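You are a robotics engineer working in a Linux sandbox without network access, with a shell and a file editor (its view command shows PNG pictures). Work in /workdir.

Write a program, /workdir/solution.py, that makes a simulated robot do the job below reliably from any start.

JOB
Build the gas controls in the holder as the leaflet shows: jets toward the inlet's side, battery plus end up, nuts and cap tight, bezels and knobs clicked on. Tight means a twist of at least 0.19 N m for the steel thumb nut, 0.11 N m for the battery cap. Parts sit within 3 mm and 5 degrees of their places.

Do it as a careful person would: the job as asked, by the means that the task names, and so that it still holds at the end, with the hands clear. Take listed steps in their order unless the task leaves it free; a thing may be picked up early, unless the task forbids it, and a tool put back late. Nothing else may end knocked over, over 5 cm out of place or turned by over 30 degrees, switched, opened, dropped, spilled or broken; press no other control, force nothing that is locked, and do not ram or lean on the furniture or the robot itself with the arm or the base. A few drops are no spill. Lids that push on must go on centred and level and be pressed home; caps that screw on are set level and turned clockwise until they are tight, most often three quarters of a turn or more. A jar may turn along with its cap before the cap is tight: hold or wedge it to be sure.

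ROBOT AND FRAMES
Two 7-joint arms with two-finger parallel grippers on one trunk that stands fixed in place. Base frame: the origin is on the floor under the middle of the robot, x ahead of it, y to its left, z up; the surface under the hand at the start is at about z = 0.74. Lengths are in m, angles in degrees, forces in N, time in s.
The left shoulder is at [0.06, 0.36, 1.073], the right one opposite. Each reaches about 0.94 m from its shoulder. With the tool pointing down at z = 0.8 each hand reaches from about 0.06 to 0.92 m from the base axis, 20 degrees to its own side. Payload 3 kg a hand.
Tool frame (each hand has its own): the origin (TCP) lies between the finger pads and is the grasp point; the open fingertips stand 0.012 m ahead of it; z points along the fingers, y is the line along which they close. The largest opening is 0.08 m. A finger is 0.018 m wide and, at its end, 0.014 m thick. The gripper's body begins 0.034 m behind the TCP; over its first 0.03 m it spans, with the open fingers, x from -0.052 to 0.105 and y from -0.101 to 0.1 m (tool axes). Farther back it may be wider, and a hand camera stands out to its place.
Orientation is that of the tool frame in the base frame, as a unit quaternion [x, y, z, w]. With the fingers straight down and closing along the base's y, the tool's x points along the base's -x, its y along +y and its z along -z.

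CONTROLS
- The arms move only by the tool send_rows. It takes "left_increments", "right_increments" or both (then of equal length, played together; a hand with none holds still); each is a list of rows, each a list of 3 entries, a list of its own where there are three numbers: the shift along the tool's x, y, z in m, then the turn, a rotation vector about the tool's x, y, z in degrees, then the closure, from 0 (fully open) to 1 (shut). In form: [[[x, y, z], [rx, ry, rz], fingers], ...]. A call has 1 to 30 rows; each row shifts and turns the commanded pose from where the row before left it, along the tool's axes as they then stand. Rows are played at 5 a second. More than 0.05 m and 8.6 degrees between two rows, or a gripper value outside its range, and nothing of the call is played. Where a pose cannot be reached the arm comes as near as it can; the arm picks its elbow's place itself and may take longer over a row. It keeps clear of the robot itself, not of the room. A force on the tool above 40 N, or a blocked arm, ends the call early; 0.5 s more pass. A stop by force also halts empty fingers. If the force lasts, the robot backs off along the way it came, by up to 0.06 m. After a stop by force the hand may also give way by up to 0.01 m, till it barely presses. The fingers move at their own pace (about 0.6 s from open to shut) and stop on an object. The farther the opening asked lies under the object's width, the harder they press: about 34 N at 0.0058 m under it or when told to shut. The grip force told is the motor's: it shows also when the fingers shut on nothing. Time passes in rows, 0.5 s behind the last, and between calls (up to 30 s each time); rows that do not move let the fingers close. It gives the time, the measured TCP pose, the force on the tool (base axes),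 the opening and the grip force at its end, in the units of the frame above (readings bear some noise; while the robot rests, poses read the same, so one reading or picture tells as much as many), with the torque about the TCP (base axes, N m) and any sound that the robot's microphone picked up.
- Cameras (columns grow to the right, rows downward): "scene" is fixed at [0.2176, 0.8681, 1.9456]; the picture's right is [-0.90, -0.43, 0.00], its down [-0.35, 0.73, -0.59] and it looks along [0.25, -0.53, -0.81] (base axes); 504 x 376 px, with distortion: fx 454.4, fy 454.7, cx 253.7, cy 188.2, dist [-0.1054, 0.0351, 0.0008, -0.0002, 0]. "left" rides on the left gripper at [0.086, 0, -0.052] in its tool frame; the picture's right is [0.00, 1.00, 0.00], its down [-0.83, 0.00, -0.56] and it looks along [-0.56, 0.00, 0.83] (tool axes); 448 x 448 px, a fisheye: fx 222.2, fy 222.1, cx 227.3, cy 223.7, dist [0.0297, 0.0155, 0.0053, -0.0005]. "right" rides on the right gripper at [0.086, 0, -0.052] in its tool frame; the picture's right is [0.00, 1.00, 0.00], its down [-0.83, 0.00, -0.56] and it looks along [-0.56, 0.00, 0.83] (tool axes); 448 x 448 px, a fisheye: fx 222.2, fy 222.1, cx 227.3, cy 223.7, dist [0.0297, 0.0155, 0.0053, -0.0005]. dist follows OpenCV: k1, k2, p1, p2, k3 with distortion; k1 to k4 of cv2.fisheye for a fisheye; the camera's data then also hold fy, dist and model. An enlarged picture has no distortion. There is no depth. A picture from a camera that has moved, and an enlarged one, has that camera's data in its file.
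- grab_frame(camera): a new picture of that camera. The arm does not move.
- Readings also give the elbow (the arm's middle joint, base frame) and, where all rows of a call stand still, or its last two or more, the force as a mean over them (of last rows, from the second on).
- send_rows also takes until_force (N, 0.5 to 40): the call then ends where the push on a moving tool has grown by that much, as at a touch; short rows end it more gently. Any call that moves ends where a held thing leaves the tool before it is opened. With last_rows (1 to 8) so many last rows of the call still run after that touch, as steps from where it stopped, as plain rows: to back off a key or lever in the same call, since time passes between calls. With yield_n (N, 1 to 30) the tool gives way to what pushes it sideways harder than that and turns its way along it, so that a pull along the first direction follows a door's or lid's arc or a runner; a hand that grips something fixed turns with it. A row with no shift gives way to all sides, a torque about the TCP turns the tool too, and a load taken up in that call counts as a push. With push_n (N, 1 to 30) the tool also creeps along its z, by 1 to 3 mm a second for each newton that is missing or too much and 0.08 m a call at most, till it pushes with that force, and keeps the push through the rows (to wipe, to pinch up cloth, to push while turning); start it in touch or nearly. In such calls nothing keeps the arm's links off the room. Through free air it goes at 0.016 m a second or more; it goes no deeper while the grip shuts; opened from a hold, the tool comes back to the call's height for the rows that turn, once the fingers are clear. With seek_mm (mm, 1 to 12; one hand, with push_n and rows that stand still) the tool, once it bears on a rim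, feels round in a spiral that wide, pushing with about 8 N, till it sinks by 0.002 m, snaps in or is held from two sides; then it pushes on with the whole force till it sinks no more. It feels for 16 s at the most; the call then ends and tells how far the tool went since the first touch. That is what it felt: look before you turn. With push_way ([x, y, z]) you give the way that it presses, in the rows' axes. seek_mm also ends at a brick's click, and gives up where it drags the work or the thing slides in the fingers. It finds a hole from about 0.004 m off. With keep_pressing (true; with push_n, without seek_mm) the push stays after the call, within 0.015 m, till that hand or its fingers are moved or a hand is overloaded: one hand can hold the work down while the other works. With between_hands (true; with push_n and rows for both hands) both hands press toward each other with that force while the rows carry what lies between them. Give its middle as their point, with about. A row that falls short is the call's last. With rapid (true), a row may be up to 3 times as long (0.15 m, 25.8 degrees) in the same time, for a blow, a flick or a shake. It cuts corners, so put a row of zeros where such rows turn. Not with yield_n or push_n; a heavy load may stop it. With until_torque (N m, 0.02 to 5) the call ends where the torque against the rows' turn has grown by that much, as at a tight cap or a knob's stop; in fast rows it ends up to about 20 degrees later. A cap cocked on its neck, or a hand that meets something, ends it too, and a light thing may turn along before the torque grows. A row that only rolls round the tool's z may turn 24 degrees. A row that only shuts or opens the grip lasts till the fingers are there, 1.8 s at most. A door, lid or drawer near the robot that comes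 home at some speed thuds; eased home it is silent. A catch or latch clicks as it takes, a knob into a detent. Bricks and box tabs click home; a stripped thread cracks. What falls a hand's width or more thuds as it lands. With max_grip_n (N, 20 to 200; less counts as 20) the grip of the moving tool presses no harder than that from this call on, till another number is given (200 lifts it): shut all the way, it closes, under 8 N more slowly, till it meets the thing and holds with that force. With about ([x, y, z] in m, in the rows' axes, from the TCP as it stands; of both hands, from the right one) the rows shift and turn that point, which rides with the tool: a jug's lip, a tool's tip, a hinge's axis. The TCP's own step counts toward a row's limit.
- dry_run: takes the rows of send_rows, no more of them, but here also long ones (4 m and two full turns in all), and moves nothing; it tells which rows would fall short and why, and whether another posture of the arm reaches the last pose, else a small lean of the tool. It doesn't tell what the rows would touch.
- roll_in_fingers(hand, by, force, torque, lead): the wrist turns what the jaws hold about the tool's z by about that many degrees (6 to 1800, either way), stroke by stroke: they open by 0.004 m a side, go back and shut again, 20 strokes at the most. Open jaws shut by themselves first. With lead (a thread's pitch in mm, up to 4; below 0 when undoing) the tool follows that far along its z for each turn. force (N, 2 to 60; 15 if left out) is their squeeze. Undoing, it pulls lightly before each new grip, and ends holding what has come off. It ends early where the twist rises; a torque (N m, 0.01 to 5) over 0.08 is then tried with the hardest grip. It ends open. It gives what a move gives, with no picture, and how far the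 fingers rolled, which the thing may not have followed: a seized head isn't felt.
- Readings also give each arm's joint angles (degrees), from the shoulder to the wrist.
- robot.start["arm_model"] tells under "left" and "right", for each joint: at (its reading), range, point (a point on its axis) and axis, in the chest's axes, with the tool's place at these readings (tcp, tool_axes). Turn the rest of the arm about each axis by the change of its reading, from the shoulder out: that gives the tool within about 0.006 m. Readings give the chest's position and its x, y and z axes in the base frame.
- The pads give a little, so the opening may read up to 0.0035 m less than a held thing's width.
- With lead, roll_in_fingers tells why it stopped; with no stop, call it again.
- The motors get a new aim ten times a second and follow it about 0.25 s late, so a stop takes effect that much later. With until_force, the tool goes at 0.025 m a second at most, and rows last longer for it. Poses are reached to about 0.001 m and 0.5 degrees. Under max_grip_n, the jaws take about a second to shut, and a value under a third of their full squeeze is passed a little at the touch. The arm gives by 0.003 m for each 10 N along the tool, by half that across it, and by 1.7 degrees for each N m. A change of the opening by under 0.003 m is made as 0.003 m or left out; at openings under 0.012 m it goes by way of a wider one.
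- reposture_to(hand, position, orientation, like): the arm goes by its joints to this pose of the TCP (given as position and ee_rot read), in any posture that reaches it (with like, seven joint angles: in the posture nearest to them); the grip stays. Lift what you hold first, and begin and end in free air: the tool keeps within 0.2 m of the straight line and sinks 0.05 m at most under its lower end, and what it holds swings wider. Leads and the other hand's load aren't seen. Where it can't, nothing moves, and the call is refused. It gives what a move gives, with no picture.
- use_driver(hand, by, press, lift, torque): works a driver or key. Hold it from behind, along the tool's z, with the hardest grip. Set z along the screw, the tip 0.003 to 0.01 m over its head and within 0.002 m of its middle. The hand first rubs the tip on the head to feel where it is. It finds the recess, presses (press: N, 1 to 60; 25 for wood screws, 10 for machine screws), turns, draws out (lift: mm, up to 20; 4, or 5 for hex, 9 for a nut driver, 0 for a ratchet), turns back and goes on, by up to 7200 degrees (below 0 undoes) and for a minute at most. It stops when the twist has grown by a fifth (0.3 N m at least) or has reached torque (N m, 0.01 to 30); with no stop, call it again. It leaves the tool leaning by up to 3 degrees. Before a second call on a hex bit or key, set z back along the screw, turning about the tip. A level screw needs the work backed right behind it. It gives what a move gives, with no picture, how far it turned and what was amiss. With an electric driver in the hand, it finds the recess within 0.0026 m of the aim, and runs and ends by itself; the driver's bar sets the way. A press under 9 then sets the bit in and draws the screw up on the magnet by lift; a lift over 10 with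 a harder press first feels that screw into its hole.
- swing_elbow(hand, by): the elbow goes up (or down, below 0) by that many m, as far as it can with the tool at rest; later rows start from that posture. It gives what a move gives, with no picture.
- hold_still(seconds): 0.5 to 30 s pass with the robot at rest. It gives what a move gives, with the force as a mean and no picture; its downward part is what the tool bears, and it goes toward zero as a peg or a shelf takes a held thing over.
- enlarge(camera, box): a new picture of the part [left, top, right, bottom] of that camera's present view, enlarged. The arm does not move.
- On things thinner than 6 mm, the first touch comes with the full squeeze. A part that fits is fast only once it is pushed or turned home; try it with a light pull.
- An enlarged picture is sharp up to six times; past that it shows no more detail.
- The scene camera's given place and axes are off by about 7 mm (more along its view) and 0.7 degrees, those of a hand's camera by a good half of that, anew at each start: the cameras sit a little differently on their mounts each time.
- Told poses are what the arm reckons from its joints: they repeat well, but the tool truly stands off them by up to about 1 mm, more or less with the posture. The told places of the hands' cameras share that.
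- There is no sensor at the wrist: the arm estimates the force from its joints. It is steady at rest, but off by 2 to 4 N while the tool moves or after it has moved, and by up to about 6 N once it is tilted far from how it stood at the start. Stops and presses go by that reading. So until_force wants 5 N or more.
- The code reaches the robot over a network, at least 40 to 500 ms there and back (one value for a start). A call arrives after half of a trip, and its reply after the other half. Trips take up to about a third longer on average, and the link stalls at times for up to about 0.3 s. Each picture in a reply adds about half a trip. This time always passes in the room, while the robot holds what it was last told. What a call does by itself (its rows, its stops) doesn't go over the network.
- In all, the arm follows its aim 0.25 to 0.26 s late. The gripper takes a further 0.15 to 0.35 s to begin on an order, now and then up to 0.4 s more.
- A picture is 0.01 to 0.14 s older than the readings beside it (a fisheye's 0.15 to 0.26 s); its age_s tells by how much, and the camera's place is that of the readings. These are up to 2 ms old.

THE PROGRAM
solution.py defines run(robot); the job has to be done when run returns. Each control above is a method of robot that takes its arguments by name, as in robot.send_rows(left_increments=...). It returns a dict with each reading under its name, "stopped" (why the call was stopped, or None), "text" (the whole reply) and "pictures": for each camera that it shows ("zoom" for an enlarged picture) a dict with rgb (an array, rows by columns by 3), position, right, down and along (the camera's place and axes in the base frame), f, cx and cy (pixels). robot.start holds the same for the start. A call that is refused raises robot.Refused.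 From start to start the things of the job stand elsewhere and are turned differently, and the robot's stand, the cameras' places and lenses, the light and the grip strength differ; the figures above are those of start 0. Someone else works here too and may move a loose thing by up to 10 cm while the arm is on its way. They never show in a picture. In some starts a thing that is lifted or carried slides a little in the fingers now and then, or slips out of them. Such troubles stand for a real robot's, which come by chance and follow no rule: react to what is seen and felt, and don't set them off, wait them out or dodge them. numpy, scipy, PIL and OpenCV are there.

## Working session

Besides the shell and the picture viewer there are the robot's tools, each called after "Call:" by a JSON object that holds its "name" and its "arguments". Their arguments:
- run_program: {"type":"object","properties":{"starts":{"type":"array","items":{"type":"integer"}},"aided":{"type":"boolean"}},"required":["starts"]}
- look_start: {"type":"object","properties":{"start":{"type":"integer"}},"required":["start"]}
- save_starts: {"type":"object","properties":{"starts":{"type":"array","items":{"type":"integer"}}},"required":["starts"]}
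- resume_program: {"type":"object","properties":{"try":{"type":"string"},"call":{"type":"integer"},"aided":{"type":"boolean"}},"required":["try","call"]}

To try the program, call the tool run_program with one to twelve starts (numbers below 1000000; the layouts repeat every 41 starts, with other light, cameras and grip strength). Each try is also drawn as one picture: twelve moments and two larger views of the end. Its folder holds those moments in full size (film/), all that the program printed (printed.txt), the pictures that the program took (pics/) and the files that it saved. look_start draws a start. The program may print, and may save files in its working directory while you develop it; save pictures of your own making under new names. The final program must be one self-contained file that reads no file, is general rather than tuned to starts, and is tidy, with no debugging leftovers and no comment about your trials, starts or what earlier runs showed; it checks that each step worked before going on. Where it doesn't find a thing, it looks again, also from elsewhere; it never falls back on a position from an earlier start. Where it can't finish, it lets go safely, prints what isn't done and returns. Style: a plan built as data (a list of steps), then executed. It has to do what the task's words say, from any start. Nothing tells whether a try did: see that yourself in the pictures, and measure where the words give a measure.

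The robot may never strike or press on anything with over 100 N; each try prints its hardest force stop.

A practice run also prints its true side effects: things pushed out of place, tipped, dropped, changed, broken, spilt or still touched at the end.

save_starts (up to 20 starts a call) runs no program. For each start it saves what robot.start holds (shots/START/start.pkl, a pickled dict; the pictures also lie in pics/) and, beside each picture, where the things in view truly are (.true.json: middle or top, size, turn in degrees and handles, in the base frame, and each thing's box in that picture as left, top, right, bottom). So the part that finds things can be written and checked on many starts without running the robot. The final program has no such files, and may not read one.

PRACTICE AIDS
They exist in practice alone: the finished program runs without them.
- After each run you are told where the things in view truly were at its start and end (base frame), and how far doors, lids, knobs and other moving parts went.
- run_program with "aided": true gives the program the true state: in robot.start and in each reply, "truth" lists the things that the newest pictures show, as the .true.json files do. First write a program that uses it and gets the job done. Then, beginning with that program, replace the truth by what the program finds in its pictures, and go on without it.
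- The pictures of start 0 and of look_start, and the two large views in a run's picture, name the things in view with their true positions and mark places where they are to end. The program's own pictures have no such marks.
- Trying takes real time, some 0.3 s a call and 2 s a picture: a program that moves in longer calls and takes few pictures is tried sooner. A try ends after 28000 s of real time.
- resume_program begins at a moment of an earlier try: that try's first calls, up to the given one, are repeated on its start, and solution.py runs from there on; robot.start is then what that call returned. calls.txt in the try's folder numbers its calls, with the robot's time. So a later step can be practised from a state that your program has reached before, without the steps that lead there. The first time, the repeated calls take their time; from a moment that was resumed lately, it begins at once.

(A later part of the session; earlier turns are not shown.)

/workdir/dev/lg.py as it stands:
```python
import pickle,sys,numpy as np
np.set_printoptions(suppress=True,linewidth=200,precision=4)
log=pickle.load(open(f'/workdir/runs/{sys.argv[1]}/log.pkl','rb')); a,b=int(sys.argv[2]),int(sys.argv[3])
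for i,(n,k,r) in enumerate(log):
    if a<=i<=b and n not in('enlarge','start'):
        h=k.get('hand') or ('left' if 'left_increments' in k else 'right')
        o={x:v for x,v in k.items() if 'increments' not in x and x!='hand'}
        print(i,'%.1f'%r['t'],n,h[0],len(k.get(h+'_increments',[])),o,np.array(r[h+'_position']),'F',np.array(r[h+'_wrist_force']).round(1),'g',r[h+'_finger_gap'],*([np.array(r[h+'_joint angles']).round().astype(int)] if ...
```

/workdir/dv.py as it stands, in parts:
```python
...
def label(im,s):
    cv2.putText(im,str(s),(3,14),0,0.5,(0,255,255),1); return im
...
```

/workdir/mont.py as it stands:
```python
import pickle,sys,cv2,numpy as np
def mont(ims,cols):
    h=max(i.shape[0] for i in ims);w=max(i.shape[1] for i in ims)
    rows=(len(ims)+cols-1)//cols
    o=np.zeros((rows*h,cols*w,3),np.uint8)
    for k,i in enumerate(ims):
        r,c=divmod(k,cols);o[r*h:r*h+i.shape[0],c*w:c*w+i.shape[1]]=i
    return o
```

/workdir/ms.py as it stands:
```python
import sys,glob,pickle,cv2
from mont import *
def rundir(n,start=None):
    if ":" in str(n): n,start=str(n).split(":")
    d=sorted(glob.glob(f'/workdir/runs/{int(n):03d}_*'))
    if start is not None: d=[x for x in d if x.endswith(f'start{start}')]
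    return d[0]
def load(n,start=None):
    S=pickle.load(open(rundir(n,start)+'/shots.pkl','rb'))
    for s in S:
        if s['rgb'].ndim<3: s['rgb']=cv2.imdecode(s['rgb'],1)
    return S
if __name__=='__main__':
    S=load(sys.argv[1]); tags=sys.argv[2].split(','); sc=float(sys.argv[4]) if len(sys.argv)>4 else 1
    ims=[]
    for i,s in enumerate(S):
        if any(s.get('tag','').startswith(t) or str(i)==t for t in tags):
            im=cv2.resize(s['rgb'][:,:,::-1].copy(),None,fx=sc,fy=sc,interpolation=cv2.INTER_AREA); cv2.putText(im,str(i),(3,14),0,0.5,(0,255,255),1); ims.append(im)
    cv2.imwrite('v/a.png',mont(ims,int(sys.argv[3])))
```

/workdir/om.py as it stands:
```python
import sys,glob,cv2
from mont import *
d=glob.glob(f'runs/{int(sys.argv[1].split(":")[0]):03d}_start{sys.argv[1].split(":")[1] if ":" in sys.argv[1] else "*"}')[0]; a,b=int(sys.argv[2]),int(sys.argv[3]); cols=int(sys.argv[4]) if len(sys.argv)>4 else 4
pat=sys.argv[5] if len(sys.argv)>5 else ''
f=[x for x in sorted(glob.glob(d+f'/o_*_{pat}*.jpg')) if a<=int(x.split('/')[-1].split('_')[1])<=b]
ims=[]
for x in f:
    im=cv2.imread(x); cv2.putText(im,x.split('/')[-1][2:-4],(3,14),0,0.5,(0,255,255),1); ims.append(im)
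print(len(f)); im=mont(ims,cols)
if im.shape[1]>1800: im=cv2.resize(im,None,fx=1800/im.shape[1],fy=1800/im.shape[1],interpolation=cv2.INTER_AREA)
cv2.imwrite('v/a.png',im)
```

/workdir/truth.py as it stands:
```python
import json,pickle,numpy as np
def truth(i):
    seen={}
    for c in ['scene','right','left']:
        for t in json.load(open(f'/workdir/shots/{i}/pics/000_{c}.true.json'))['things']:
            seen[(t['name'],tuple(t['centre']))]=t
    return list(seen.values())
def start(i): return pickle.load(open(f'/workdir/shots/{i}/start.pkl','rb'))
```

```bash
cd /workdir && cat src/40_arm.py
```

```text
# ---------------------------------------------------------------- an arm with its hand and camera

DOWN = turn("y", 180)
CAMERA = shift(0.0864, 0, -0.052) @ turn("z", 90) @ turn("x", -34.21)
OPEN = 0.08


class Trouble(Exception):
    """A step did not go as planned."""


class Blocked(Trouble):
    """A hand could not get where it was to go."""


def twist_and_swing(t):
    """A tool's orientation as a turn about the vertical (degrees) and then a lean (rotation vector)."""
    lean = swing(-UP, t[:3, 2])
    return heading(-(lean[:3, :3].T @ t[:3, 0])), rotation_vector(lean)


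def upright(tool):
    """A tool's pose without its lean."""
    return pose(tool[:3, 3]) @ turn("z", twist_and_swing(tool)[0]) @ DOWN


class Kinematics:
    """The arm's joints, for judging many poses at once."""

    def __init__(self, start, hand):
        model = start["arm_model"][hand]
        chest = pose(start["chest position"], np.array(start["chest axes"]).T)
        self.zero = np.radians(model["at"])
        self.limits = np.radians(model["range"])
        self.points = apply(chest, model["point"])
        self.axes = unit(np.array(model["axis"]) @ chest[:3, :3].T)
        self.tool = chest @ pose(model["tcp"], np.array(model["tool_axes"]).T)
        self.shoulder = self.points[0]
        self.side = self.axes[0, 2]

    def forward(self, q):
        """Tool poses, and each joint's point and axis, for joint angles q (n, 7)."""
        t = np.tile(np.eye(4), (len(q), 1, 1))
        points, axes = [], []
        for j in range(7):
            points.append(t[:, :3, :3] @ self.points[j] + t[:, :3, 3])
            axes.append(t[:, :3, :3] @ self.axes[j])
            step = np.tile(np.eye(4), (len(q), 1, 1))
            step[:, :3, :3] = Rotation.from_rotvec(np.outer(q[:, j] - self.zero[j], self.axes[j])).as_matrix()
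            step[:, :3, 3] = self.points[j] - step[:, :3, :3] @ self.points[j]
            t = t @ step
        return t @ self.tool, np.stack(points, 1), np.stack(axes, 1)

    def solve(self, goals):
        """Elbow-up joint angles for the poses, and whether they reach them in range and with a bent wrist."""
        goals = np.asarray(goals)
        out = goals[:, :3, 3] - self.shoulder
        q = np.tile(np.radians([0, 10, 0, 105, 0, 65, 0.0]), (len(goals), 1))
        q[:, 0] = self.side * np.arctan2(out[:, 1], out[:, 0])
        q[:, 4] = 1.4 * self.side * np.cross(unit(out * (1, 1, 0)), goals[:, :3, 2])[:, 2]
        twist = np.arctan2(-goals[:, 1, 0] - goals[:, 0, 1], goals[:, 1, 1] - goals[:, 0, 0])
        q[:, 6] = q[:, 0] + self.side * twist - 0.7 * q[:, 4]
        rest = np.array([0, 0, 0.3, 0, 0, 0, 0])
        for _ in range(24):
            t, points, axes = self.forward(q)
            turns = Rotation.from_matrix(goals[:, :3, :3] @ t[:, :3, :3].transpose(0, 2, 1)).as_rotvec()
            error = np.c_[goals[:, :3, 3] - t[:, :3, 3], 0.3 * turns]
            if np.abs(error).max() < 0.2 * MM:
                break
            jacobian = np.concatenate([np.cross(axes, t[:, None, :3, 3] - points), 0.3 * axes], 2)
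            normal = jacobian @ jacobian.transpose(0, 2, 1) + np.diag(1e-4 + rest ** 2)
            step = np.linalg.solve(normal, jacobian @ error[..., None] - (rest ** 2 * q)[..., None])[..., 0]
            q = q + step / np.maximum(np.abs(step).max(1, keepdims=True) / 0.5, 1)
            q[:, 3] = np.maximum(q[:, 3], np.radians(31))
        middle = self.limits[6].mean()
        q[:, 6] = (q[:, 6] - middle + np.pi) % (2 * np.pi) - np.pi + middle
        inside = ((q > self.limits[:, 0] + 0.06) & (q < self.limits[:, 1] - 0.06)).all(1)
        inside &= (q[:, 5] > np.radians(8)) & (np.abs(q[:, 4]) < np.radians(110))
        clear_of_trunk = (goals[:, 0] @ CAMERA[:, 3] > 0.26) & (goals[:, 0, 3] > 0.26)
        return q, inside & clear_of_trunk & (np.linalg.norm(error, axis=1) < 0.5 * MM)

    def room_to_screw(self, tool):
        """A measure of how far the wrist can turn clockwise from a pose."""
        q, reached = self.solve([tool])
        return -self.side * q[0, 6] if reached[0] else -np.inf

    def wrist_room(self, q, things):
        """How far the housing of the wrist's bend keeps from the table and the things, in the worst posture."""
        _, points, axes = self.forward(q)
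        core = np.vstack([points[:, 5] + along * axes[:, 5] for along in (-0.01, 0.035, 0.078)])
        near = [thing.skin for thing in things if thing.shape.depth(apply(inverse(thing.at), core)).min() < 0.09]
        return min([core[:, 2].min() - TABLE] + [cdist(core, skin).min() for skin in near]) - 0.055


class Arm:
    """Moves one hand, keeps track of its commanded pose and of what it holds, and takes its pictures."""

    def __init__(self, robot, hand):
        self.robot, self.hand = robot, hand
        self.kinematics = Kinematics(robot.start, hand)
        self.lens = robot.start["pictures"][hand]
        self.mount, self.grey = np.eye(4), np.median(self.lens["rgb"], axis=(0, 1))
        self.aim = View(self.lens).told @ inverse(CAMERA)
        self.reply, self.bias = robot.start, np.zeros(3)
        self.opening = OPEN
        self.held, self.sounds, self.mishaps = None, "", []
        self.rest = pose((0.56, np.sign(self.kinematics.shoulder[1]) * 0.76, 1.08)) @ DOWN

    def read(self, name):
        return np.array(self.reply[f"{self.hand}_{name}"], float)

    @property
    def measured(self):
        return pose(self.read("position") + self.bias, Rotation.from_quat(self.read("ee_rot")).as_matrix())

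    @property
    def gap(self):
        return float(self.read("finger_gap"))

    @property
    def twist(self):
        """How far the upper arm is turned about itself from its usual posture, in degrees."""
        return abs(self.read("joint angles")[2])

    @contextmanager
    def working_at(self, tool):
        """Count it against a pose if the hand is blocked meanwhile, so that later plans shun it."""
        try:
            yield
        except Blocked:
            self.mishaps.append(tool)
            raise

    def call(self, control, **arguments):
        try:
            return getattr(self.robot, control)(**arguments)
        except self.robot.Refused as refusal:
            raise Trouble(f"{control} was refused: {refusal}") from refusal

    def reaches(self, poses):
        return self.kinematics.solve(poses)[1]

    def rows(self, poses):
        rows, last = [], self.aim
        for t in poses:
            step = inverse(last) @ t
            closure = float(np.clip(1 - self.opening / OPEN, 0, 1))
            rows.append([step[:3, 3].tolist(), np.degrees(rotation_vector(step)).tolist(), closure])
            last = t
        return {f"{self.hand}_increments": rows}

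    def follow(self, poses, **options):
        """Play the poses as rows. Gives the reason of a stop, or None."""
        for first in range(0, len(poses), 30):
            batch = poses[first:first + 30]
            self.reply = self.call("send_rows", **self.rows(batch), **options)
            self.aim = batch[-1]
            self.sounds += self.reply.get("heard") or ""
            if self.reply["stopped"] or "push_n" in options or "is now the measured" in self.reply["text"]:
                self.aim = self.measured
            if self.reply["stopped"]:
                return self.reply["stopped"]
        return None

    def command(self, control, **options):
        """Run one of the robot's own motions."""
        self.reply = self.call(control, hand=self.hand, **options)
        self.aim = self.measured

    def reposture(self, goal):
        """Go to a pose by the joints, so as to stand there in the usual posture."""
        self.command("reposture_to", position=goal[:3, 3].tolist(),
                     orientation=Rotation.from_matrix(goal[:3, :3]).as_quat().tolist(),
                     like=np.degrees(self.kinematics.solve([goal])[0][0]).tolist())

    def path(self, goals, step=0.04, degrees=8.0):
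        """Poses from the commanded one through the goals, turning the way round that the wrist allows."""
        q, _ = self.kinematics.solve([self.aim, *goals])
        q[0] = np.radians(self.read("joint angles"))
        wrist = np.degrees(q[:, 0] - q[:, 6]) * self.kinematics.side
        poses = []
        for a, b, expected in zip([self.aim, *goals], goals, np.diff(wrist)):
            (twist, lean), (twist_b, lean_b) = twist_and_swing(a), twist_and_swing(b)
            by = wrap(twist_b - twist)
            by = expected + wrap(by - expected) if abs(by) > 15 or abs(expected) > 270 else by
            sweep = abs(by) + np.degrees(np.linalg.norm(lean_b - lean))
            count = int(max(1, np.ceil(distance(a, b) / step), np.ceil(sweep / degrees)))
            for k in np.arange(1, count + 1) / count:
                leaning = pose(a[:3, 3] + k * (b[:3, 3] - a[:3, 3]), cv2.Rodrigues(lean + k * (lean_b - lean))[0])
                poses.append(leaning @ turn("z", twist + k * by) @ DOWN)
        return poses

    def move(self, *goals, step=0.04):
        """Go through the goals in free air, and come to rest at the last."""
        for way in (goals, goals[-1:]):
            stopped = self.follow(self.path(way, step) + [goals[-1]] * 3)
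            if not stopped and distance(self.measured, goals[-1]) < 3 * MM:
                return
            self.aim = self.measured
            if stopped:
                break
        if stopped and "left the tool" in stopped:
            raise Trouble(f"it slipped out of the {self.hand} hand")
        raise Blocked(f"the {self.hand} hand did not get there ({stopped or 'out of reach'})")

    def home_in(self, goal, way):
        """Come to a pose along a direction, in ever shorter legs, each of which makes up for the error of the last."""
        for left in (9, 5, 2, 0):
            leg = pose(-way * left * MM) @ goal
            if self.follow(self.path([leg], 4 * MM) + [leg], until_force=9) or "leant on" in self.reply["text"]:
                raise Blocked(f"the {self.hand} hand met something")
            if left:
                self.aim = self.measured

    def press(self, depth, force, step=1.5 * MM):
        """Go down by depth at most, till the push has grown by force. Tells whether it did."""
        count = int(np.ceil(depth / step))
        poses = [shift(0, 0, -depth * k / count) @ self.aim for k in range(1, count + 1)]
        return bool(self.follow(poses, until_force=force))

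    def bear_down(self, poses, force, **options):
        """Keep pushing down with a force while the poses are played."""
        return self.follow(poses, push_n=force, push_way=(-UP @ self.aim[:3, :3]).tolist(), **options)

    def seek(self):
        """Press down and feel round for a hole. Tells whether one was felt."""
        return bool(self.bear_down([self.aim] * 5, 10, seek_mm=3))

    def set_opening(self, opening):
        self.opening = opening
        self.follow([self.aim] * 5)

    def faces(self, point):
        return angle_between(apply(inverse(self.aim @ CAMERA), point), UP) < 56

    def look(self, point, half):
        """An enlarged picture that spans half metres to each side of the point."""
        local = apply(inverse(self.aim @ CAMERA @ self.mount), point)
        flat = (local[:2] + [[-half, 0], [half, 0]]) / max(local[2], 0.02)
        reach = np.maximum(np.linalg.norm(flat, axis=1, keepdims=True), 1e-9)
        angle = np.arctan(reach)
        bent = angle * np.polyval([*self.lens["dist"][::-1], 1], angle ** 2)
        (left, a), (right, b) = flat / reach * bent * self.lens["f"] + (self.lens["cx"], self.lens["cy"])
        left, row = np.clip([left, (a + b) / 2 - 8], 0, self.lens["rgb"].shape[0] - 41)
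        box = [left, row, np.clip(right, left + 40, self.lens["rgb"].shape[1] - 1), row + 16]
        picture = self.call("enlarge", camera=self.hand, box=list(map(float, box)))["pictures"]["zoom"]
        view = View(picture, self.mount, self.grey)
        view.blockers = gripper(view.tool, max(self.gap, self.held.width if self.held else 0))
        self.bias += 0.15 * (view.tool - self.measured)[:3, 3]
        return view
```

```bash
cd /workdir && ls runs/037_start106/o_0* | tr '\n' ' '; ./py dev/lg.py 037_start106 150 178 q | cut -c1-250; ./py dev/lg.py 037_start106 293 361 q | grep -v swing| cut -c1-250; ./py om.py 37:106 150 361 4 m
```

```text
runs/037_start106/o_0154_m0.jpg runs/037_start106/o_0154_m1.jpg runs/037_start106/o_0163_m0.jpg runs/037_start106/o_0163_m1.jpg runs/037_start106/o_0172_m0.jpg runs/037_start106/o_0172_m1.jpg runs/037_start106/o_0184_m0.jpg runs/037_start106/o_0184_m1.jpg runs/037_start106/o_0192_l0.jpg runs/037_start106/o_0200_m0.jpg runs/037_start106/o_0200_m1.jpg runs/037_start106/o_0208_a0.jpg runs/037_start106/o_0208_a1.jpg runs/037_start106/o_0208_a2.jpg runs/037_start106/o_0208_a3.jpg runs/037_start106/o_0212_m0.jpg runs/037_start106/o_0212_m1.jpg runs/037_start106/o_0220_l0.jpg runs/037_start106/o_0220_l1.jpg runs/037_start106/o_0224_l0.jpg runs/037_start106/o_0224_l1.jpg runs/037_start106/o_0235_m0.jpg runs/037_start106/o_0235_m1.jpg runs/037_start106/o_0241_a0.jpg runs/037_start106/o_0241_a1.jpg runs/037_start106/o_0245_m0.jpg runs/037_start106/o_0245_m1.jpg runs/037_start106/o_0253_l0.jpg runs/037_start106/o_0264_m0.jpg runs/037_start106/o_0264_m1.jpg runs/037_start106/o_0270_a0.jpg runs/037_start106/o_0270_a1.jpg runs/037_start106/o_0274_m0.jpg runs/037_start106/o_0274_m1.jpg runs/037_start106/o_0282_l0.jpg runs/037_start106/o_0293_m0.jpg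 runs/037_start106/o_0293_m1.jpg runs/037_start106/o_0297_m0.jpg runs/037_start106/o_0297_m1.jpg runs/037_start106/o_0305_m0.jpg runs/037_start106/o_0305_m1.jpg runs/037_start106/o_0313_m0.jpg runs/037_start106/o_0313_m1.jpg runs/037_start106/o_0321_m0.jpg runs/037_start106/o_0321_m1.jpg runs/037_start106/o_0329_m0.jpg runs/037_start106/o_0329_m1.jpg runs/037_start106/o_0338_m0.jpg runs/037_start106/o_0338_m1.jpg runs/037_start106/o_0348_m0.jpg runs/037_start106/o_0348_m1.jpg runs/037_start106/o_0356_m0.jpg runs/037_start106/o_0356_m1.jpg 151 385.2 send_rows l 26 {} [0.5768 0.2256 0.8136] F [-0.8 -1.5  0.7] g 0.043 [  6  24   4 130  81  34  44]  
153 387.5 send_rows l 6 {} [0.6626 0.1837 0.7956] F [-1.4 -1.2  0.9] g 0.043 [ 10  37   2 112  75  35  53]  
155 392.2 send_rows l 11 {'until_force': 9} [0.6698 0.162  0.7687] F [-2.3  1.7  5.1] g 0.0428 [ 11  42   4 108  78  32  50]  
156 393.5 send_rows l 3 {'until_force': 9} [0.6713 0.1603 0.7684] F [-3.8  4.  11.2] g 0.0428 [ 11  42   4 108  79  31  50]  
157 394.8 send_rows l 3 {'until_force': 9} [0.6724 0.1592 0.7685] F [-1.6 -1.3  2.2] g 0.0428 [ 11  42   4 108  79  31  50] stopped in row 3 (left hand): the force on the tool changed by as much as was asked; the commanded pose now lies on the row's 
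158 396.4 send_rows l 5 {} [0.6725 0.1595 0.7685] F [-1.1 -1.9  2. ] g 0.043 [ 11  42   4 108  79  31  50]  
159 398.5 send_rows l 7 {} [0.6634 0.1873 0.8027] F [-0.5 -1.7  0.1] g 0.043 [  9  36   3 113  76  34  51]  
160 406.4 send_rows l 6 {} [0.6359 0.275  0.8159] F [-0.8 -1.8  0.3] g 0.036 [ 10  29  -5 121  63  34  58]  
162 408.7 send_rows l 6 {} [0.6653 0.1776 0.7997] F [ 0.3 -0.9  0. ] g 0.036 [ 16  36  -1 112  63  29  67]  
164 413.3 send_rows l 11 {'until_force': 9} [0.6708 0.1589 0.7688] F [-1.5  0.9  2.9] g 0.0361 [ 17  41   0 108  63  28  67]  
165 414.3 send_rows l 2 {'until_force': 9} [0.6718 0.1577 0.7686] F [-4.   2.1  7.4] g 0.0357 [ 18  42  -1 108  62  28  68]  
166 415.7 send_rows l 3 {'until_force': 9} [0.6725 0.1563 0.7684] F [-2.1 -1.1  1.4] g 0.0358 [ 17  42   0 108  63  28  66] stopped in row 3 (left hand): the force on the tool changed by as much as was asked; the commanded pose now lies on the row's 
167 417.4 send_rows l 5 {} [0.673  0.1567 0.7685] F [-1.4 -1.6  1.2] g 0.036 [ 17  42   0 108  63  28  66]  
168 419.5 send_rows l 7 {} [0.6667 0.1777 0.8074] F [ 0.1 -0.2  0.5] g 0.036 [ 16  35  -2 112  61  30  67]  
169 427.0 send_rows l 6 {} [0.6398 0.2744 0.8181] F [-0.7 -0.7  1.4] g 0.043 [  9  29  -5 120  60  35  60]  
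171 429.2 send_rows l 6 {} [0.6667 0.1758 0.8005] F [-1.  -0.8  0.3] g 0.043 [ 16  36  -1 112  60  30  68]  
173 434.0 send_rows l 11 {'until_force': 9} [0.6728 0.1571 0.7689] F [-1.  -0.8  1.2] g 0.043 [ 16  42   0 107  60  29  67]  
174 435.1 send_rows l 2 {'until_force': 9} [0.673  0.1572 0.7685] F [-3.2  1.5  6.5] g 0.0428 [ 17  42   0 107  59  29  67]  
175 436.6 send_rows l 3 {'until_force': 9} [0.6739 0.1557 0.768 ] F [-3.2  3.8 13.5] g 0.0428 [ 17  42   0 107  60  28  67]  
176 437.8 send_rows l 3 {'until_force': 9} [0.6753 0.1548 0.7684] F [-0.9 -2.2  2.1] g 0.0428 [ 17  42   0 107  60  28  67] stopped in row 3 (left hand): the force on the tool changed by as much as was asked; the commanded pose now lies on the row's 
177 439.4 send_rows l 5 {} [0.6752 0.1549 0.7684] F [-0.1 -3.3  2.7] g 0.043 [ 16  42   0 107  60  28  67]  
178 441.5 send_rows l 7 {} [0.6692 0.1766 0.8073] F [-0.6 -0.4  1.2] g 0.043 [ 16  36  -1 112  58  31  68]  
294 711.1 send_rows l 20 {} [0.6864 0.0935 0.8788] F [-0.9 -0.7  0. ] g 0.0363 [ 11  34  13 101   0  40 -56]  
296 713.4 send_rows l 6 {} [0.6703 0.1611 0.8025] F [ 0.6 -0.6  0.1] g 0.0363 [  5  38  12 109   1  29 -62]  
298 718.9 send_rows l 11 {'until_force': 9} [0.6724 0.1547 0.7673] F [ 0.  -1.3  2.1] g 0.0363 [  5  43  13 107   0  26 -65]  
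299 720.3 send_rows l 3 {'until_force': 9} [0.6729 0.155  0.7673] F [-0.4  0.3  1.3] g 0.0363 [  4  43  13 107   0  26 -65] stopped in row 3 (left hand): the force on the tool changed by as much as was asked; the commanded pose now lies on the row's 
300 721.9 send_rows l 5 {} [0.6729 0.1549 0.7673] F [-0.2  0.1  1. ] g 0.0363 [  4  43  13 107   0  26 -65]  
301 724.0 send_rows l 7 {} [0.6708 0.1627 0.8107] F [-0.5  0.7  0.4] g 0.0363 [  3  37  14 110   1  29 -65]  
302 737.4 send_rows l 29 {} [0.654  0.2492 0.8516] F [-1.2 -0.1  0.6] g 0.0433 [ 26  28 -16 117  30  36  88]  
304 739.6 send_rows l 6 {} [0.6709 0.1603 0.8015] F [-0.6  0.1  0.8] g 0.0433 [ 30  38 -13 108  32  33  95]  
306 745.0 send_rows l 11 {'until_force': 9} [0.6726 0.154  0.7676] F [-0.2  0.7  2.6] g 0.0433 [ 29  43 -11 105  33  31  94]  
307 746.2 send_rows l 3 {'until_force': 9} [0.6728 0.1542 0.7675] F [ 0.7 -0.7  0.5] g 0.0433 [ 29  43 -11 106  33  30  94] stopped in row 3 (left hand): the force on the tool changed by as much as was asked; the commanded pose now lies on the row's 
308 747.9 send_rows l 5 {} [0.673  0.1541 0.7675] F [ 0.6 -0.5  0.9] g 0.0433 [ 29  43 -11 105  33  30  94]  
309 750.0 send_rows l 7 {} [0.6711 0.1624 0.8113] F [-0.8 -1.2 -0.2] g 0.0433 [ 30  37 -13 108  31  33  95]  
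310 761.3 send_rows l 30 {} [0.6896 0.0743 0.867 ] F [-0.3 -1.  -0.1] g 0.0433 [ 13  40  13  93 -10  49 -48]  
312 763.5 send_rows l 6 {} [0.6733 0.1525 0.8016] F [-0.3 -0.8  0.3] g 0.0433 [  8  40  12 104 -11  38 -53]  
314 768.1 send_rows l 10 {'until_force': 9} [0.6735 0.1528 0.7659] F [ 0.1 -1.1  1.8] g 0.0433 [  8  44  11 102 -12  35 -52]  
315 769.3 send_rows l 2 {'until_force': 9} [0.6736 0.1529 0.7659] F [-0.7 -0.1  0. ] g 0.0433 [  9  44  10 102 -13  35 -52] stopped in row 2 (left hand): the force on the tool changed by as much as was asked; the commanded pose now lies on the row's 
316 770.9 send_rows l 5 {} [0.6737 0.1529 0.7659] F [-0.8 -0.1  0. ] g 0.0433 [  9  44  10 102 -13  35 -52]  
317 773.0 send_rows l 7 {} [0.6736 0.1525 0.8107] F [-0.4 -0.1  0.9] g 0.0433 [  8  39  12 104 -12  39 -52]  
318 783.5 send_rows l 30 {} [0.6542 0.2477 0.8521] F [-1.5  0.1  1.5] g 0.0433 [ 23  28 -14 117  28  36  90]  
320 785.7 send_rows l 6 {} [0.6715 0.1597 0.8013] F [-0.3  0.6 -0.2] g 0.0433 [ 28  38 -11 107  29  33  97]  
322 790.2 send_rows l 11 {'until_force': 9} [0.6734 0.1535 0.7676] F [-0.7 -0.4  2.7] g 0.0431 [ 27  43  -9 105  30  31  96]  
323 791.6 send_rows l 3 {'until_force': 9} [0.6731 0.1536 0.7673] F [-0.3  0.1  0.8] g 0.0433 [ 27  43  -9 106  31  29  96] stopped in row 3 (left hand): the force on the tool changed by as much as was asked; the commanded pose now lies on the row's 
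324 793.3 send_rows l 5 {} [0.6733 0.1536 0.7674] F [0.  0.1 0.1] g 0.0433 [ 27  43  -9 106  31  29  96]  
325 795.4 send_rows l 7 {} [0.6711 0.1613 0.8109] F [-0.7 -1.8  0.6] g 0.0433 [ 28  37 -11 109  29  32  97]  
326 805.7 send_rows l 30 {} [0.6893 0.0735 0.8665] F [-1.6  0.2  0.3] g 0.0433 [ 12  40  15  93 -13  49 -47]  
328 807.9 send_rows l 6 {} [0.6735 0.1519 0.8019] F [-1.4 -0.2 -1. ] g 0.0433 [  6  40  13 104 -14  38 -51]  
330 812.0 send_rows l 10 {'until_force': 9} [0.6736 0.1519 0.7662] F [-1.4  0.4  2.4] g 0.0433 [  7  44  12 102 -15  35 -50]  
331 813.0 send_rows l 2 {'until_force': 9} [0.6735 0.1519 0.766 ] F [-1.   0.   8.2] g 0.0433 [  7  44  12 102 -15  35 -50]  
332 814.3 send_rows l 3 {'until_force': 9} [0.6739 0.1518 0.7661] F [-1.3 -0.1  1.4] g 0.0433 [  7  44  12 102 -15  35 -50] stopped in row 3 (left hand): the force on the tool changed by as much as was asked; the commanded pose now lies on the row's 
333 815.9 send_rows l 5 {} [0.674  0.1518 0.7661] F [-1.1  0.   0.4] g 0.0433 [  7  44  12 102 -15  35 -50]  
334 818.0 send_rows l 7 {} [0.674  0.1518 0.8107] F [-1.1 -0.7  0.2] g 0.0433 [  6  39  14 104 -14  39 -50]  
335 828.8 send_rows l 30 {} [0.655  0.2484 0.8516] F [-0.5 -0.3  0.9] g 0.0433 [ 21  28 -12 116  26  36  91]  
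337 831.0 send_rows l 6 {} [0.6718 0.1601 0.8011] F [0.4 0.4 0.8] g 0.0433 [ 26  38  -9 107  27  33  98]  
339 835.6 send_rows l 11 {'until_force': 9} [0.6735 0.1541 0.7674] F [-3.5 -0.4  7.5] g 0.0431 [ 25  43  -7 106  29  30  96]  
340 836.9 send_rows l 3 {'until_force': 9} [0.6739 0.1539 0.7674] F [-1.3 -0.3  1.7] g 0.0433 [ 26  43  -8 105  28  30  97] stopped in row 3 (left hand): the force on the tool changed by as much as was asked; the commanded pose now lies on the row's 
341 838.6 send_rows l 5 {} [0.6739 0.1539 0.7674] F [-1.2 -0.4  1.3] g 0.0433 [ 26  43  -8 105  29  30  97]  
342 840.7 send_rows l 7 {} [0.6722 0.1617 0.8116] F [-1.3  0.3  0.5] g 0.0433 [ 26  37 -10 108  27  33  98]  
343 849.0 send_rows l 23 {} [0.5612 0.7602 1.0788] F [0.2 0.1 0.1] g 0.0433 [-18  17 -24  96   8  68 -43]  
344 856.2 send_rows r 30 {} [0.6018 0.1788 0.8629] F [-2.3 -0.4 -0.1] g 0.0428 [ 32  56  20  66 -18  61 -48]  
345 857.7 send_rows r 4 {} [0.5973 0.1781 0.859 ] F [-0.8  2.1  1.8] g 0.0428 [ 32  55  20  68 -19  60 -48]  
347 859.9 send_rows r 6 {} [0.6741 0.152  0.8046] F [-0.6  1.3  0.8] g 0.0428 [ 33  74  17  40 -18  68 -57]  
349 864.8 send_rows r 11 {'until_force': 9} [0.6737 0.1514 0.768 ] F [-2.   1.8  0.8] g 0.0428 [ 33  79  17  37 -18  66 -57]  
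350 866.0 send_rows r 2 {'until_force': 9} [0.6736 0.1524 0.7657] F [-1.4  1.5  1.5] g 0.0428 [ 34  80  17  35 -18  66 -57] stopped in row 2 (right hand): the force on the tool changed by as much as was asked; the commanded pose now lies on the row's
351 867.7 send_rows r 5 {} [0.6736 0.1523 0.7657] F [-1.2  1.2  1.1] g 0.0428 [ 34  80  17  35 -18  66 -57]  
352 869.8 send_rows r 7 {} [0.6733 0.1523 0.8111] F [-1.   0.9 -1.6] g 0.0428 [ 32  72  18  43 -18  67 -56]  
353 875.7 send_rows r 6 {} [0.5969 0.1765 0.8586] F [-3.5  1.5  0.8] g 0.0428 [ 32  54  19  69 -18  59 -48]  
355 877.9 send_rows r 6 {} [0.6733 0.1515 0.8038] F [-1.3 -1.2 -1.1] g 0.0428 [ 32  73  17  43 -18  66 -57]  
357 882.5 send_rows r 11 {'until_force': 9} [0.6735 0.1522 0.7681] F [-0.8  0.7  1.4] g 0.0428 [ 34  79  17  36 -18  66 -57]  
358 883.6 send_rows r 2 {'until_force': 9} [0.6739 0.1521 0.7656] F [-1.6 -0.7  3.2] g 0.0428 [ 33  78  17  38 -18  64 -57]  
359 885.0 send_rows r 3 {'until_force': 9} [0.6746 0.1528 0.7657] F [-2.4  0.9  1.5] g 0.043 [ 34  79  16  37 -18  65 -57] stopped in row 3 (right hand): the force on the tool changed by as much as was asked; the commanded pose now lies on the row's 
360 886.6 send_rows r 5 {} [0.6746 0.1526 0.7658] F [-2.6  0.9  1.1] g 0.0428 [ 34  79  16  37 -18  65 -57]  
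361 888.7 send_rows r 7 {} [0.6739 0.1527 0.81  ] F [-2.5  0.2 -0.1] g 0.0428 [ 32  71  17  44 -18  65 -56]  
38
```

```bash
cd /workdir && cat src/50_planning.py
```

```text
# ---------------------------------------------------------------- planning grasps and ways

BACK_OFF = 0.045
MOST_LEAN = 56
LEAST_ROOM = 1.2 * MM
PULL = 0.045


def clearance(points, things, most=0.02):
    """About how far the points keep from the table and the things."""
    least = min(most, points[:, 2].min() - TABLE)
    low, high = points.min(0), points.max(0)
    for thing in things:
        shape, middle = thing.shape, thing.middle
        if np.linalg.norm(middle - np.clip(middle, low, high)) < shape.radius + most:
            local = apply(inverse(thing.at), points)
            near = ((local > shape.low - most) & (local < shape.high + most)).all(1)
            if near.any():
                least = min(least, shape.depth(local[near]).min())
    return least


def hand_points(tool, opening):
    return np.vstack([apply(at, shape.skin) for shape, at in [*gripper(tool, opening), (WRIST, tool)]])


def over_table(tools, opening):
    """How high the hand's lowest corner is over the table, at one pose or many."""
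    finger = FINGER.corners + (0, opening / 2, 0)
    corners = np.vstack([PALM.corners, WRIST.corners, finger, finger * (1, -1, 1)])
    return (tools[..., 2, :3] @ corners.T).min(-1) + tools[..., 2, 3] - TABLE


@dataclass(eq=False)
class Hold:
    """A way to hold a thing: the tool's pose in the thing's frame, and how far it slants off the thing's axis."""
    thing: Thing
    tool: np.ndarray
    width: float
    slant: float = 0.0
    cost: float = 0.0
    opening: float = OPEN

    def __post_init__(self):
        self.as_taken = self.tool

    def carried(self, tool):
        """The thing as it is when the tool is at this pose."""
        return Thing(self.thing.kind, tool @ inverse(self.tool))

    def fits(self, gap):
        """Whether shut jaws that stand this far apart have the thing between them."""
        return -4.5 * MM < gap - self.width < 1.5 * MM


def holds(thing, slants, endwise=False):
    """All ways to hold a thing from above with one of these slants, and if asked endwise too."""
    level = heading(thing.at[2, :2]) if thing.tilt > 5 else 0.0
    found = []
    for grip in [grip for grip in thing.kind.grips if endwise or not grip.endwise]:
        turns = grip.turns or level + np.arange(0, 360, 15)
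        angles = np.array(list(product(turns, (90, -90) if grip.endwise else slants)))
        tools = np.tile(shift(grip.x * MM, 0, grip.z * MM), (len(angles), 1, 1))
        tools[:, :3, :3] = Rotation.from_euler("ZY", angles, degrees=True).as_matrix()
        tools = tools @ DOWN @ turn("z", 90 * grip.endwise)
        _, rolls, rises = (thing.at @ tools)[:, 2, :3].T
        leans = np.degrees(np.arccos(np.clip(-rises, -1, 1)))
        rooms = over_table(thing.at @ tools, grip.width * MM + 0.007)
        for i in np.flatnonzero((leans < MOST_LEAN) & (np.abs(rolls) < 0.45)):
            slant, cost = angles[i, 1], grip.cost + leans[i] / 25 + abs(rolls[i]) * 6
            out = unit(thing.at[2, :3] - tools[i, :3, 1] * rolls[i]) if slant else UP
            found += [Hold(thing, pose(out * higher * MM) @ tools[i], grip.width * MM, slant, cost + extra)
                      for higher, extra in ((0, 0), (3, 0.3), (5.5, 0.8), (8, 2), (10, 4))
                      if rooms[i] + higher * MM * (thing.at[2, :3] @ out) > LEAST_ROOM]
    return found


def crowding(room):
    """The cost of working with little room."""
    return np.inf if room < LEAST_ROOM else max(0.0, 3.5 - room / MM) ** 2 / 2 + max(0.0, 8 - room / MM) / 8


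def way_is_clear(tool, opening, things, rises=()):
    """Whether the hand can back off from a pose along its own axis, and go up from it by the rises."""
    poses = [tool @ shift(0, 0, -back) for back in (0.015, 0.03, BACK_OFF)]
    poses += [shift(0, 0, rise) @ tool for rise in rises]
    return clearance(np.vstack([hand_points(t, opening) for t in poses]), things, 2 * MM) > MM


def hand_cost(arm, tool, opening, things):
    """The cost of having the hand at a pose, by its room there, by how freely the arm moves, and by mishaps."""
    cost = crowding(clearance(hand_points(tool, opening), things, 8 * MM))
    if cost == np.inf:
        return cost
    poses = [tool, tool @ shift(0, 0, -BACK_OFF), shift(0, 0, 0.045) @ tool, shift(0, 0, 0.11) @ tool]
    q, reached = arm.kinematics.solve(poses)
    mishaps = sum(distance(tool, other) < 0.015 and angle_apart(tool, other) < 12 for other in arm.mishaps)
    if (mishaps > 3 or not reached[:3].all() or arm.kinematics.wrist_room(q[:2], things) < 6 * MM
            or not way_is_clear(tool, opening, things, (0.02, 0.04))):
        return np.inf
    roll_left = np.degrees(np.abs(arm.kinematics.limits[6] - q[0, 6]).min())
    strain = max(0.0, np.degrees(abs(q[0, 4])) - 60) + 2 * max(0.0, 25 - roll_left)
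    return cost + 3 * mishaps ** 2 + 3 * (not reached[3]) + strain / 20


def pick_cost(arm, hold, things):
    """The cost of taking a thing this way; sets the opening to come with."""
    own = hand_points(hold.tool, hold.width)
    own = own[(np.linalg.norm(own - hold.thing.shape.middle, axis=1) < hold.thing.shape.radius)]
    if hold.thing.shape.depth(own).min(initial=0) < -0.3 * MM:
        return np.inf
    tool, costs = hold.thing.at @ hold.tool, {}
    for spare, extra in ((0.014, 0.0), (0.007, 1.0)):
        opening = min(hold.width + spare, OPEN)
        costs[opening] = extra + hand_cost(arm, tool, opening, things)
        if costs[opening] <= 1.0:
            break
    hold.opening = min(costs, key=costs.get)
    return costs[hold.opening] if way_is_clear(tool, hold.opening, [hold.thing]) else np.inf


@dataclass
class Transfer:
    """An arm takes a thing with a hold, and brings the tool to a pose."""
    arm: Arm
    hold: Hold
    tool: np.ndarray
    cost: float


def cheapest(transfers, things, place_cost):
    """The best of the transfers once the room at both ends is counted in, or None."""
    best, picks = None, {}
    for transfer in sorted(transfers, key=lambda t: t.cost):
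        if best and transfer.cost > best.cost - 0.5:
            break
        if transfer.hold not in picks:
            picks[transfer.hold] = pick_cost(transfer.arm, transfer.hold, things)
        transfer.cost += picks[transfer.hold]
        if transfer.cost < (best.cost if best else np.inf):
            transfer.cost += place_cost(transfer)
            if transfer.cost < (best.cost if best else np.inf):
                best = transfer
    return best


def reachable_holds(arm, thing, slants, endwise=False):
    in_range = np.linalg.norm((thing.middle - arm.kinematics.shoulder)[:2]) < 0.9 + thing.shape.radius
    found = holds(thing, slants, endwise) if in_range else []
    if not found:
        return []
    return [hold for hold, reached in zip(found, arm.reaches([thing.at @ hold.tool for hold in found])) if reached]


def facing_cost(arm, tool):
    """The cost of a tool turned far from the way that the arm points."""
    return abs(wrap(heading(tool[:3, 1]) - 90 - heading(tool[:3, 3] - arm.kinematics.shoulder))) / 180


def plan_fitting(arm, thing, step, target, things):
    """A transfer that takes a thing straight to its place, or None."""
    transfers = []
    for hold in reachable_holds(arm, thing, step.slants):
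        tools = [target @ hold.tool] if thing.kind.keyed else [
            target @ turn("z", spin - heading(hold.tool[:3, 1]) + 90) @ hold.tool for spin in step.spins]
        cost = hold.cost + facing_cost(arm, thing.at @ hold.tool)
        transfers += [Transfer(arm, hold, tool, cost + facing_cost(arm, tool)) for tool in tools]
    reached = arm.reaches([transfer.tool for transfer in transfers]) if transfers else []
    return cheapest([transfer for transfer, ok in zip(transfers, reached) if ok], things,
                    lambda t: hand_cost(arm, shift(0, 0, step.let_go * MM) @ t.tool, t.hold.width + 0.01, things))


def plan_taking(arms, thing, slant, things):
    """A transfer that just takes a thing with this slant, or None."""
    transfers = [Transfer(arm, hold, thing.at @ hold.tool, hold.cost + facing_cost(arm, thing.at @ hold.tool))
                 for arm in arms for hold in reachable_holds(arm, thing, (slant,))]
    return cheapest(transfers, things, lambda _: 0.0)


def rolling(bar, degrees):
    """The motion that lifts a manifold a little and rolls it about its length toward upright."""
    return shift(0, 0, 6 * MM) @ about(apply(bar.at, 0.01 * UP), turn(bar.at[:3, 0], -np.sign(bar.at[2, 1]) * degrees))


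def plan_rolling(arms, bar, things):
    """A transfer that takes a fallen manifold by a stud and rolls it so far that it comes to stand, or None."""
    transfers = []
    for arm in arms:
        by_a_stud = reachable_holds(arm, Thing(BY_A_STUD, bar.at), np.arange(-150, 151, 5.0))
        for hold, short in product(by_a_stud, (0, 14, 28)):
            hold.thing, tool = bar, rolling(bar, bar.tilt - short) @ bar.at @ hold.tool
            lean = angle_between(tool[:3, 2], -UP)
            if lean < MOST_LEAN and over_table(tool, 0.02) > 0.008:
                transfers.append(Transfer(arm, hold, tool, hold.cost + facing_cost(arm, tool) + lean / 25 + short / 10))
    return cheapest(transfers, things, lambda t: hand_cost(t.arm, t.tool, 0.02, things) + hand_cost(
        t.arm, rolling(bar, bar.tilt / 2) @ bar.at @ t.hold.tool, 0.006, things))


def meeting(arm, roll):
    """The pose in which a hand faces the other one, rolled by some degrees."""
    return pose((0.56, 0, 1.0)) @ turn("x", -90 * np.sign(arm.kinematics.shoulder[1])) @ turn("z", roll) @ DOWN


def plan_dragging(arms, thing, spots, ways, things):
    """An arm, a pose of its shut fingertips just over a spot on a thing, and one of the ways to drag it, or None."""
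    options = []
    leans = (0, -10, 10, -20, 20, -30, 30)
    for arm, (rank, spot), yaw, lean in product(arms, enumerate(spots), range(0, 360, 15), leans):
        tip = pose(spot + 6 * MM * UP) @ turn("z", yaw) @ turn("y", lean) @ DOWN
        tool = tip @ shift(np.sign(lean) * 9 * MM, 0, -0.012)
        options.append((rank + abs(lean) / 25 + facing_cost(arm, tool), arm, tool))
    for arm in arms:
        own = sorted((option for option in options if option[1] is arm), key=lambda option: option[0])
        for tool in [tool for (_, _, tool), reached in zip(own, arm.reaches([tool for _, _, tool in own])) if reached]:
            low = shift(0, 0, -5 * MM) @ tool
            if hand_cost(arm, tool, 0.0, [*things, thing]) < 5 and hand_cost(arm, low, 0.0, things) < 5:
                for way in ways:
                    if all(hand_cost(arm, pose(way * share) @ low, 0.0, things) < 5 for share in (0.5, 1)):
                        return arm, tool, way
    return None


def spot_cost(spot, stretch, things):
    """The room round a spot on the table, and its cost, by that room and by how far an arm has to stretch to it."""
    room = min(other.shape.depth(apply(inverse(other.at), spot + np.outer((0.01, 0.03), UP))).min() for other in things)
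    return room, max(0.0, 0.11 - room) * 40 + max(0.0, stretch - 0.62) * 15


def ways_out(arm, thing, things):
    """The best few ways in which a part on the table can slide to where it has more room, or is nearer to the arm."""
    def cost(way):
        spot = thing.middle * (1, 1, 0) + TABLE * UP + way
        stretch = np.linalg.norm((spot - arm.kinematics.shoulder)[:2])
        return spot_cost(spot, stretch, things)[1] + max(0.0, 0.36 - spot[0]) * 50

    skin = thing.skin + 2 * MM * UP
    least = min(clearance(skin, things), 1.5 * MM) - MM
    ways = [apply(turn("z", yaw), (PULL, 0, 0)) for yaw in range(0, 360, 15)]
    ways = [way for way in ways
            if clearance(np.vstack([skin + way * share for share in np.linspace(0, 1, 7)]), things) > least]
    return sorted((way for way in ways if cost(way) < cost(0.0) - 0.3), key=cost)[:4]


def free_spots(arms, thing, holder, things):
    """Places on the table to put a thing down, each with its cost: roomy ones that both hands reach come first."""
    spots = []
    for x, y in product(np.arange(-0.4, 0.41, 0.03), np.arange(-0.21, 0.2, 0.03)):
        spot = apply(holder, (x, y, 0))
        farthest = max(np.linalg.norm((spot - arm.kinematics.shoulder)[:2]) for arm in arms)
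        if spot[0] > 0.33 and farthest < 0.76:
            room, cost = spot_cost(spot, farthest, things)
            if room > min(thing.shape.radius, 0.04) + 0.012:
                spots.append((cost, spot))
    chosen = []
    for cost, spot in sorted(spots, key=lambda s: s[0]):
        if all(np.linalg.norm(spot - other) > 0.05 for _, other in chosen):
            chosen.append((cost, spot))
    return chosen[:10]


def settings(arm, thing, tilt):
    """Transfers that leave a thing on the table with this tilt (None: as it is), so far on the base's axis."""
    slants = np.arange(-180, 180, 10.0 if thing.tilt < 10 or tilt is None else 5.0)
    if tilt is not None:
        slants = slants[np.abs(np.abs(slants) - tilt) < MOST_LEAN + thing.kind.askew]
    transfers = []
    for hold in reachable_holds(arm, thing, slants, tilt is None):
        if tilt is None:
            tools = [(0.0, thing.at @ hold.tool)]
        else:
            square = hold.slant - np.sign(hold.slant) * tilt
            tools = [(4 * share, turn("y", square - np.sign(square) * share * thing.kind.askew) @ DOWN)
                     for share in (0, 0.33, 0.67, 1) if share == 0 or abs(square) > 25]
        cost = hold.cost + facing_cost(arm, thing.at @ hold.tool)
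        corners = apply(inverse(hold.tool), thing.shape.corners)
        for extra, tool in tools:
            lean = angle_between(tool[:3, 2], -UP)
            tool[:3, 3] = *-tool[:2, :3] @ corners.mean(0), TABLE - (corners @ tool[2, :3]).min()
            room = over_table(tool, hold.width + 0.01)
            if lean < MOST_LEAN and room > LEAST_ROOM:
                transfers.append(Transfer(arm, hold, tool, cost + lean / 25 + extra))
                if room > 4 * MM:
                    break
    return transfers


def plan_setting_down(arms, thing, tilt, holder, things, useful, around=None):
    """A transfer that leaves a thing with this tilt (None: as it is) at a free spot where it is useful, or None.

    around lists the things that are in the way where it is taken, if these are not all.
    """
    spots, verdicts = free_spots(arms, thing, holder, things), {}

    def is_useful(body):
        way = body.at[:3, 2] if abs(body.tilt - 90) < 45 else body.at[:3, 0] * thing.kind.keyed
        key = (*body.middle[:2].round(2), round(heading(way) / 30))
        if key not in verdicts:
            verdicts[key] = useful(body)
        return verdicts[key]

    def place(transfer):
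        arm, hold = transfer.arm, transfer.hold
        options = [(cost, pose(spot * (1, 1, 0)) @ turn("z", spin) @ transfer.tool)
                   for cost, spot in spots for spin in range(0, 360, 30)]
        reached = arm.reaches([tool for _, tool in options])
        options = [(cost + facing_cost(arm, tool), tool) for (cost, tool), ok in zip(options, reached) if ok]
        for cost, tool in sorted(options, key=lambda option: option[0])[:40]:
            body = hold.carried(tool)
            if clearance(body.skin + 0.01 * UP, things) > 8 * MM:
                cost += hand_cost(arm, tool, hold.width + 0.01, things)
                if cost < np.inf and is_useful(settled(body)):
                    transfer.tool = tool
                    return cost
        return np.inf

    return cheapest([t for arm in arms if spots for t in settings(arm, thing, tilt)], around or things, place)


def can_set(arms, thing, tilt, things, most=3.0):
    """Whether a thing can be taken, at no more than this cost, in a way that allows to leave it with this tilt."""
    return any(pick_cost(arm, transfer.hold, things) < most
               for arm in arms for transfer in sorted(settings(arm, thing, tilt), key=lambda t: t.cost)[:400])


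def settled(thing):
    """A thing that was let go a little askew, as it comes to rest on the table."""
    axis = thing.at[:3, 2]
    rest = UP * np.sign(axis[2]) if abs(axis[2]) > 0.7 else unit(axis * (1, 1, 0))
    pivot = thing.corners[thing.corners[:, 2].argmin()]
    at = about(pivot, swing(axis, rest)) @ thing.at
    return Thing(thing.kind, shift(0, 0, TABLE - apply(at, thing.shape.corners)[:, 2].min()) @ at)


def crowders(transfer, things):
    """The loose things that leave the hand too little room at either end of a transfer."""
    hold = transfer.hold
    points = np.vstack([hand_points(tool @ shift(0, 0, -back), hold.opening)
                        for tool in (hold.thing.at @ hold.tool, transfer.tool) for back in (0, 0.02, BACK_OFF)])
    points = points[points[:, 2] > TABLE + 5 * MM]
    return [thing for thing in things if thing.loose and clearance(points, [thing]) < 4 * MM]


def lies_under(thing, part):
    """Whether a thing is on or right beside the patch that a part is to cover."""
    local = apply(inverse(part.at), thing.skin)[:, :2]
    return ((local > part.shape.low[:2] - 0.012) & (local < part.shape.high[:2] + 0.012)).all(1).any()


def room_along(arm, poses, things):
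    """The least room that the hand and its load have at these poses."""
    opening, least = max(arm.gap, arm.opening), 0.02
    for tool in poses:
        points = hand_points(tool, opening)
        if arm.held:
            points = np.vstack([points, apply(arm.held.carried(tool).at, arm.held.thing.shape.skin)])
        least = min(least, clearance(points, things))
    return least


def headroom(arm, tool):
    """How high the hand and its load are over the table."""
    load = arm.held.carried(tool).corners[:, 2].min() - TABLE if arm.held else np.inf
    return min(over_table(tool, OPEN), load)


def eased(arm, tool, share):
    """A pose moved by a share of the way to where the arm is neither stretched nor folded."""
    out = (tool[:3, 3] - arm.kinematics.shoulder) * (1, 1, 0)
    by = unit(out) * np.clip(np.linalg.norm(out), 0.45, 0.62) - out
    by[0] = max(by[0], 0.45 - tool[0, 3])
    return pose(share * by) @ tool


def routes(arm, start, goal):
    """Ways to a goal, as lists of poses to pass: the straight one if it is short, then ever higher and wider ones."""
    if distance(start, goal) < 0.16 and angle_apart(start, goal) < 17:
        yield [goal]
    for height in (0.1, 0.14, 0.17, 0.22, 0.28):
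        a, b = (shift(0, 0, max(0.0, height - headroom(arm, t))) @ t for t in (start, goal))
        yield [a, b, goal]
        for share in (0.3, 1.0):
            easy_a, easy_b = eased(arm, a, share), eased(arm, b, share)
            yield [easy_a, easy_b, goal]
            yield [a, pose(easy_b[:3, 3], a[:3, :3]), easy_b, goal]
            yield [a, easy_a, pose(easy_a[:3, 3], b[:3, :3]), b, goal]
            yield [a, easy_a, easy_b, b, goal]
        yield [a, upright(eased(arm, a, 1.0)), upright(eased(arm, b, 1.0)), b, goal]


def plan_route(arm, goal, things):
    """The first of the routes that is in reach and has room: little at its ends, if need be, and more between them."""
    ends = [(end, room_along(arm, [end], things) - 2 * MM) for end in (arm.aim, goal)]
    lead = 2 if arm.reaches([arm.aim])[0] else 10
    asides = [shift(x, y, 0.015) @ arm.aim for x, y in ((-0.03, 0), (0.03, 0), (0, 0.03), (0, -0.03))]
    detours = ([aside, *rest] for aside in asides for rest in routes(arm, aside, goal))
    for route in chain(routes(arm, arm.aim, goal), detours):
        poses = arm.path(route, 0.02, 5)
        q, reached = arm.kinematics.solve(poses)
        if reached[min(lead, len(poses) - 1):].all() and arm.kinematics.wrist_room(q, things) > 2 * MM:
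            wanted = [min(0.012, *(room + max(0.0, distance(tool, end) - 0.05) / 5 for end, room in ends))
                      for tool in poses]
            if all(room_along(arm, [tool], things) > least for tool, least in zip(poses, wanted)):
                return route
    raise Blocked(f"no clear way for the {arm.hand} hand")


def sight(point, offset, yaw, lean):
    """The tool's pose that puts its camera at an offset from a point."""
    attitude = turn("z", yaw) @ turn("y", lean) @ DOWN
    return pose(point + offset - apply(attitude, CAMERA[:3, 3])) @ attitude


def vantages(arm, point, height, things, first=(-0.05, 0.0)):
    """Poses from which the camera sees a point well: one near the offset first, then each apart from the others."""
    options = []
    for x, y, yaw, lean in product(np.arange(-1.2, 0.4, 0.2), np.arange(-0.8, 0.9, 0.2), (-45, 0, 45), (-25, 0, 20)):
        offset = np.array([x, y, 1.0]) * height
        tool = sight(point, offset, yaw, lean)
        aside = angle_between((tool @ CAMERA)[:3, 2], -offset)
        if aside < 24:
            options.append((tool, offset[:2], aside / 600 + abs(yaw) / 2000 + abs(lean) / 2000))
    options = [option for option, reached in zip(options, arm.reaches([tool for tool, _, _ in options])) if reached]
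    used = []

    def cost(option):
        _, offset, extra = option
        if not used:
            return extra + np.linalg.norm(offset - first)
        return extra + 0.4 * np.linalg.norm(offset) - min(np.linalg.norm(offset - used, axis=1).min(), 0.6 * height)

    while True:
        roomy = (option for option in sorted(options, key=cost) if room_along(arm, option[:1], things) > 0.015)
        best = next(roomy, None)
        if not best:
            raise Blocked(f"the {arm.hand} hand finds no place to look from")
        used.append(best[1])
        yield best[0]


def viewpoints(arm, tool, point, things):
    """Two poses from which to see a point that the tool is to work at: one well apart, one just short of the tool's."""
    near = tool @ shift(0, 0, -BACK_OFF)
    for offset in ((-0.08, 0, -0.11), (-0.04, 0.07, -0.1), (-0.04, -0.07, -0.1), (0, 0.08, -0.08), (0, -0.08, -0.08),
                   (-0.04, 0, -0.13), (0.03, 0.09, -0.12), (0.03, -0.09, -0.12), (0, 0, -0.13), (0, 0, -0.09)):
        far = tool @ shift(*offset)
        if arm.reaches([far])[0] and room_along(arm, [far], things) > 0.012:
            return far, near
    return next(vantages(arm, point, 0.2, things)), near
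```

View /workdir/v/a.png

```text
read_image /workdir/v/a.png failed: ret.returncode=1, ret.stderr=b'convert: the picture is 1792x4480 pixels; each side may be at most 4096\n'
```

```bash
cd /workdir && ./py - <<'E'
from dv import *
fs=['0154_m0','0154_m1','0297_m0','0297_m1','0313_m0','0313_m1','0348_m0','0348_m1']
cv2.imwrite('v/a.png',mont([label(cv2.imread(f'runs/037_start106/o_{f}.jpg'),f) for f in fs],4))
E
```

```text
(no output)
```

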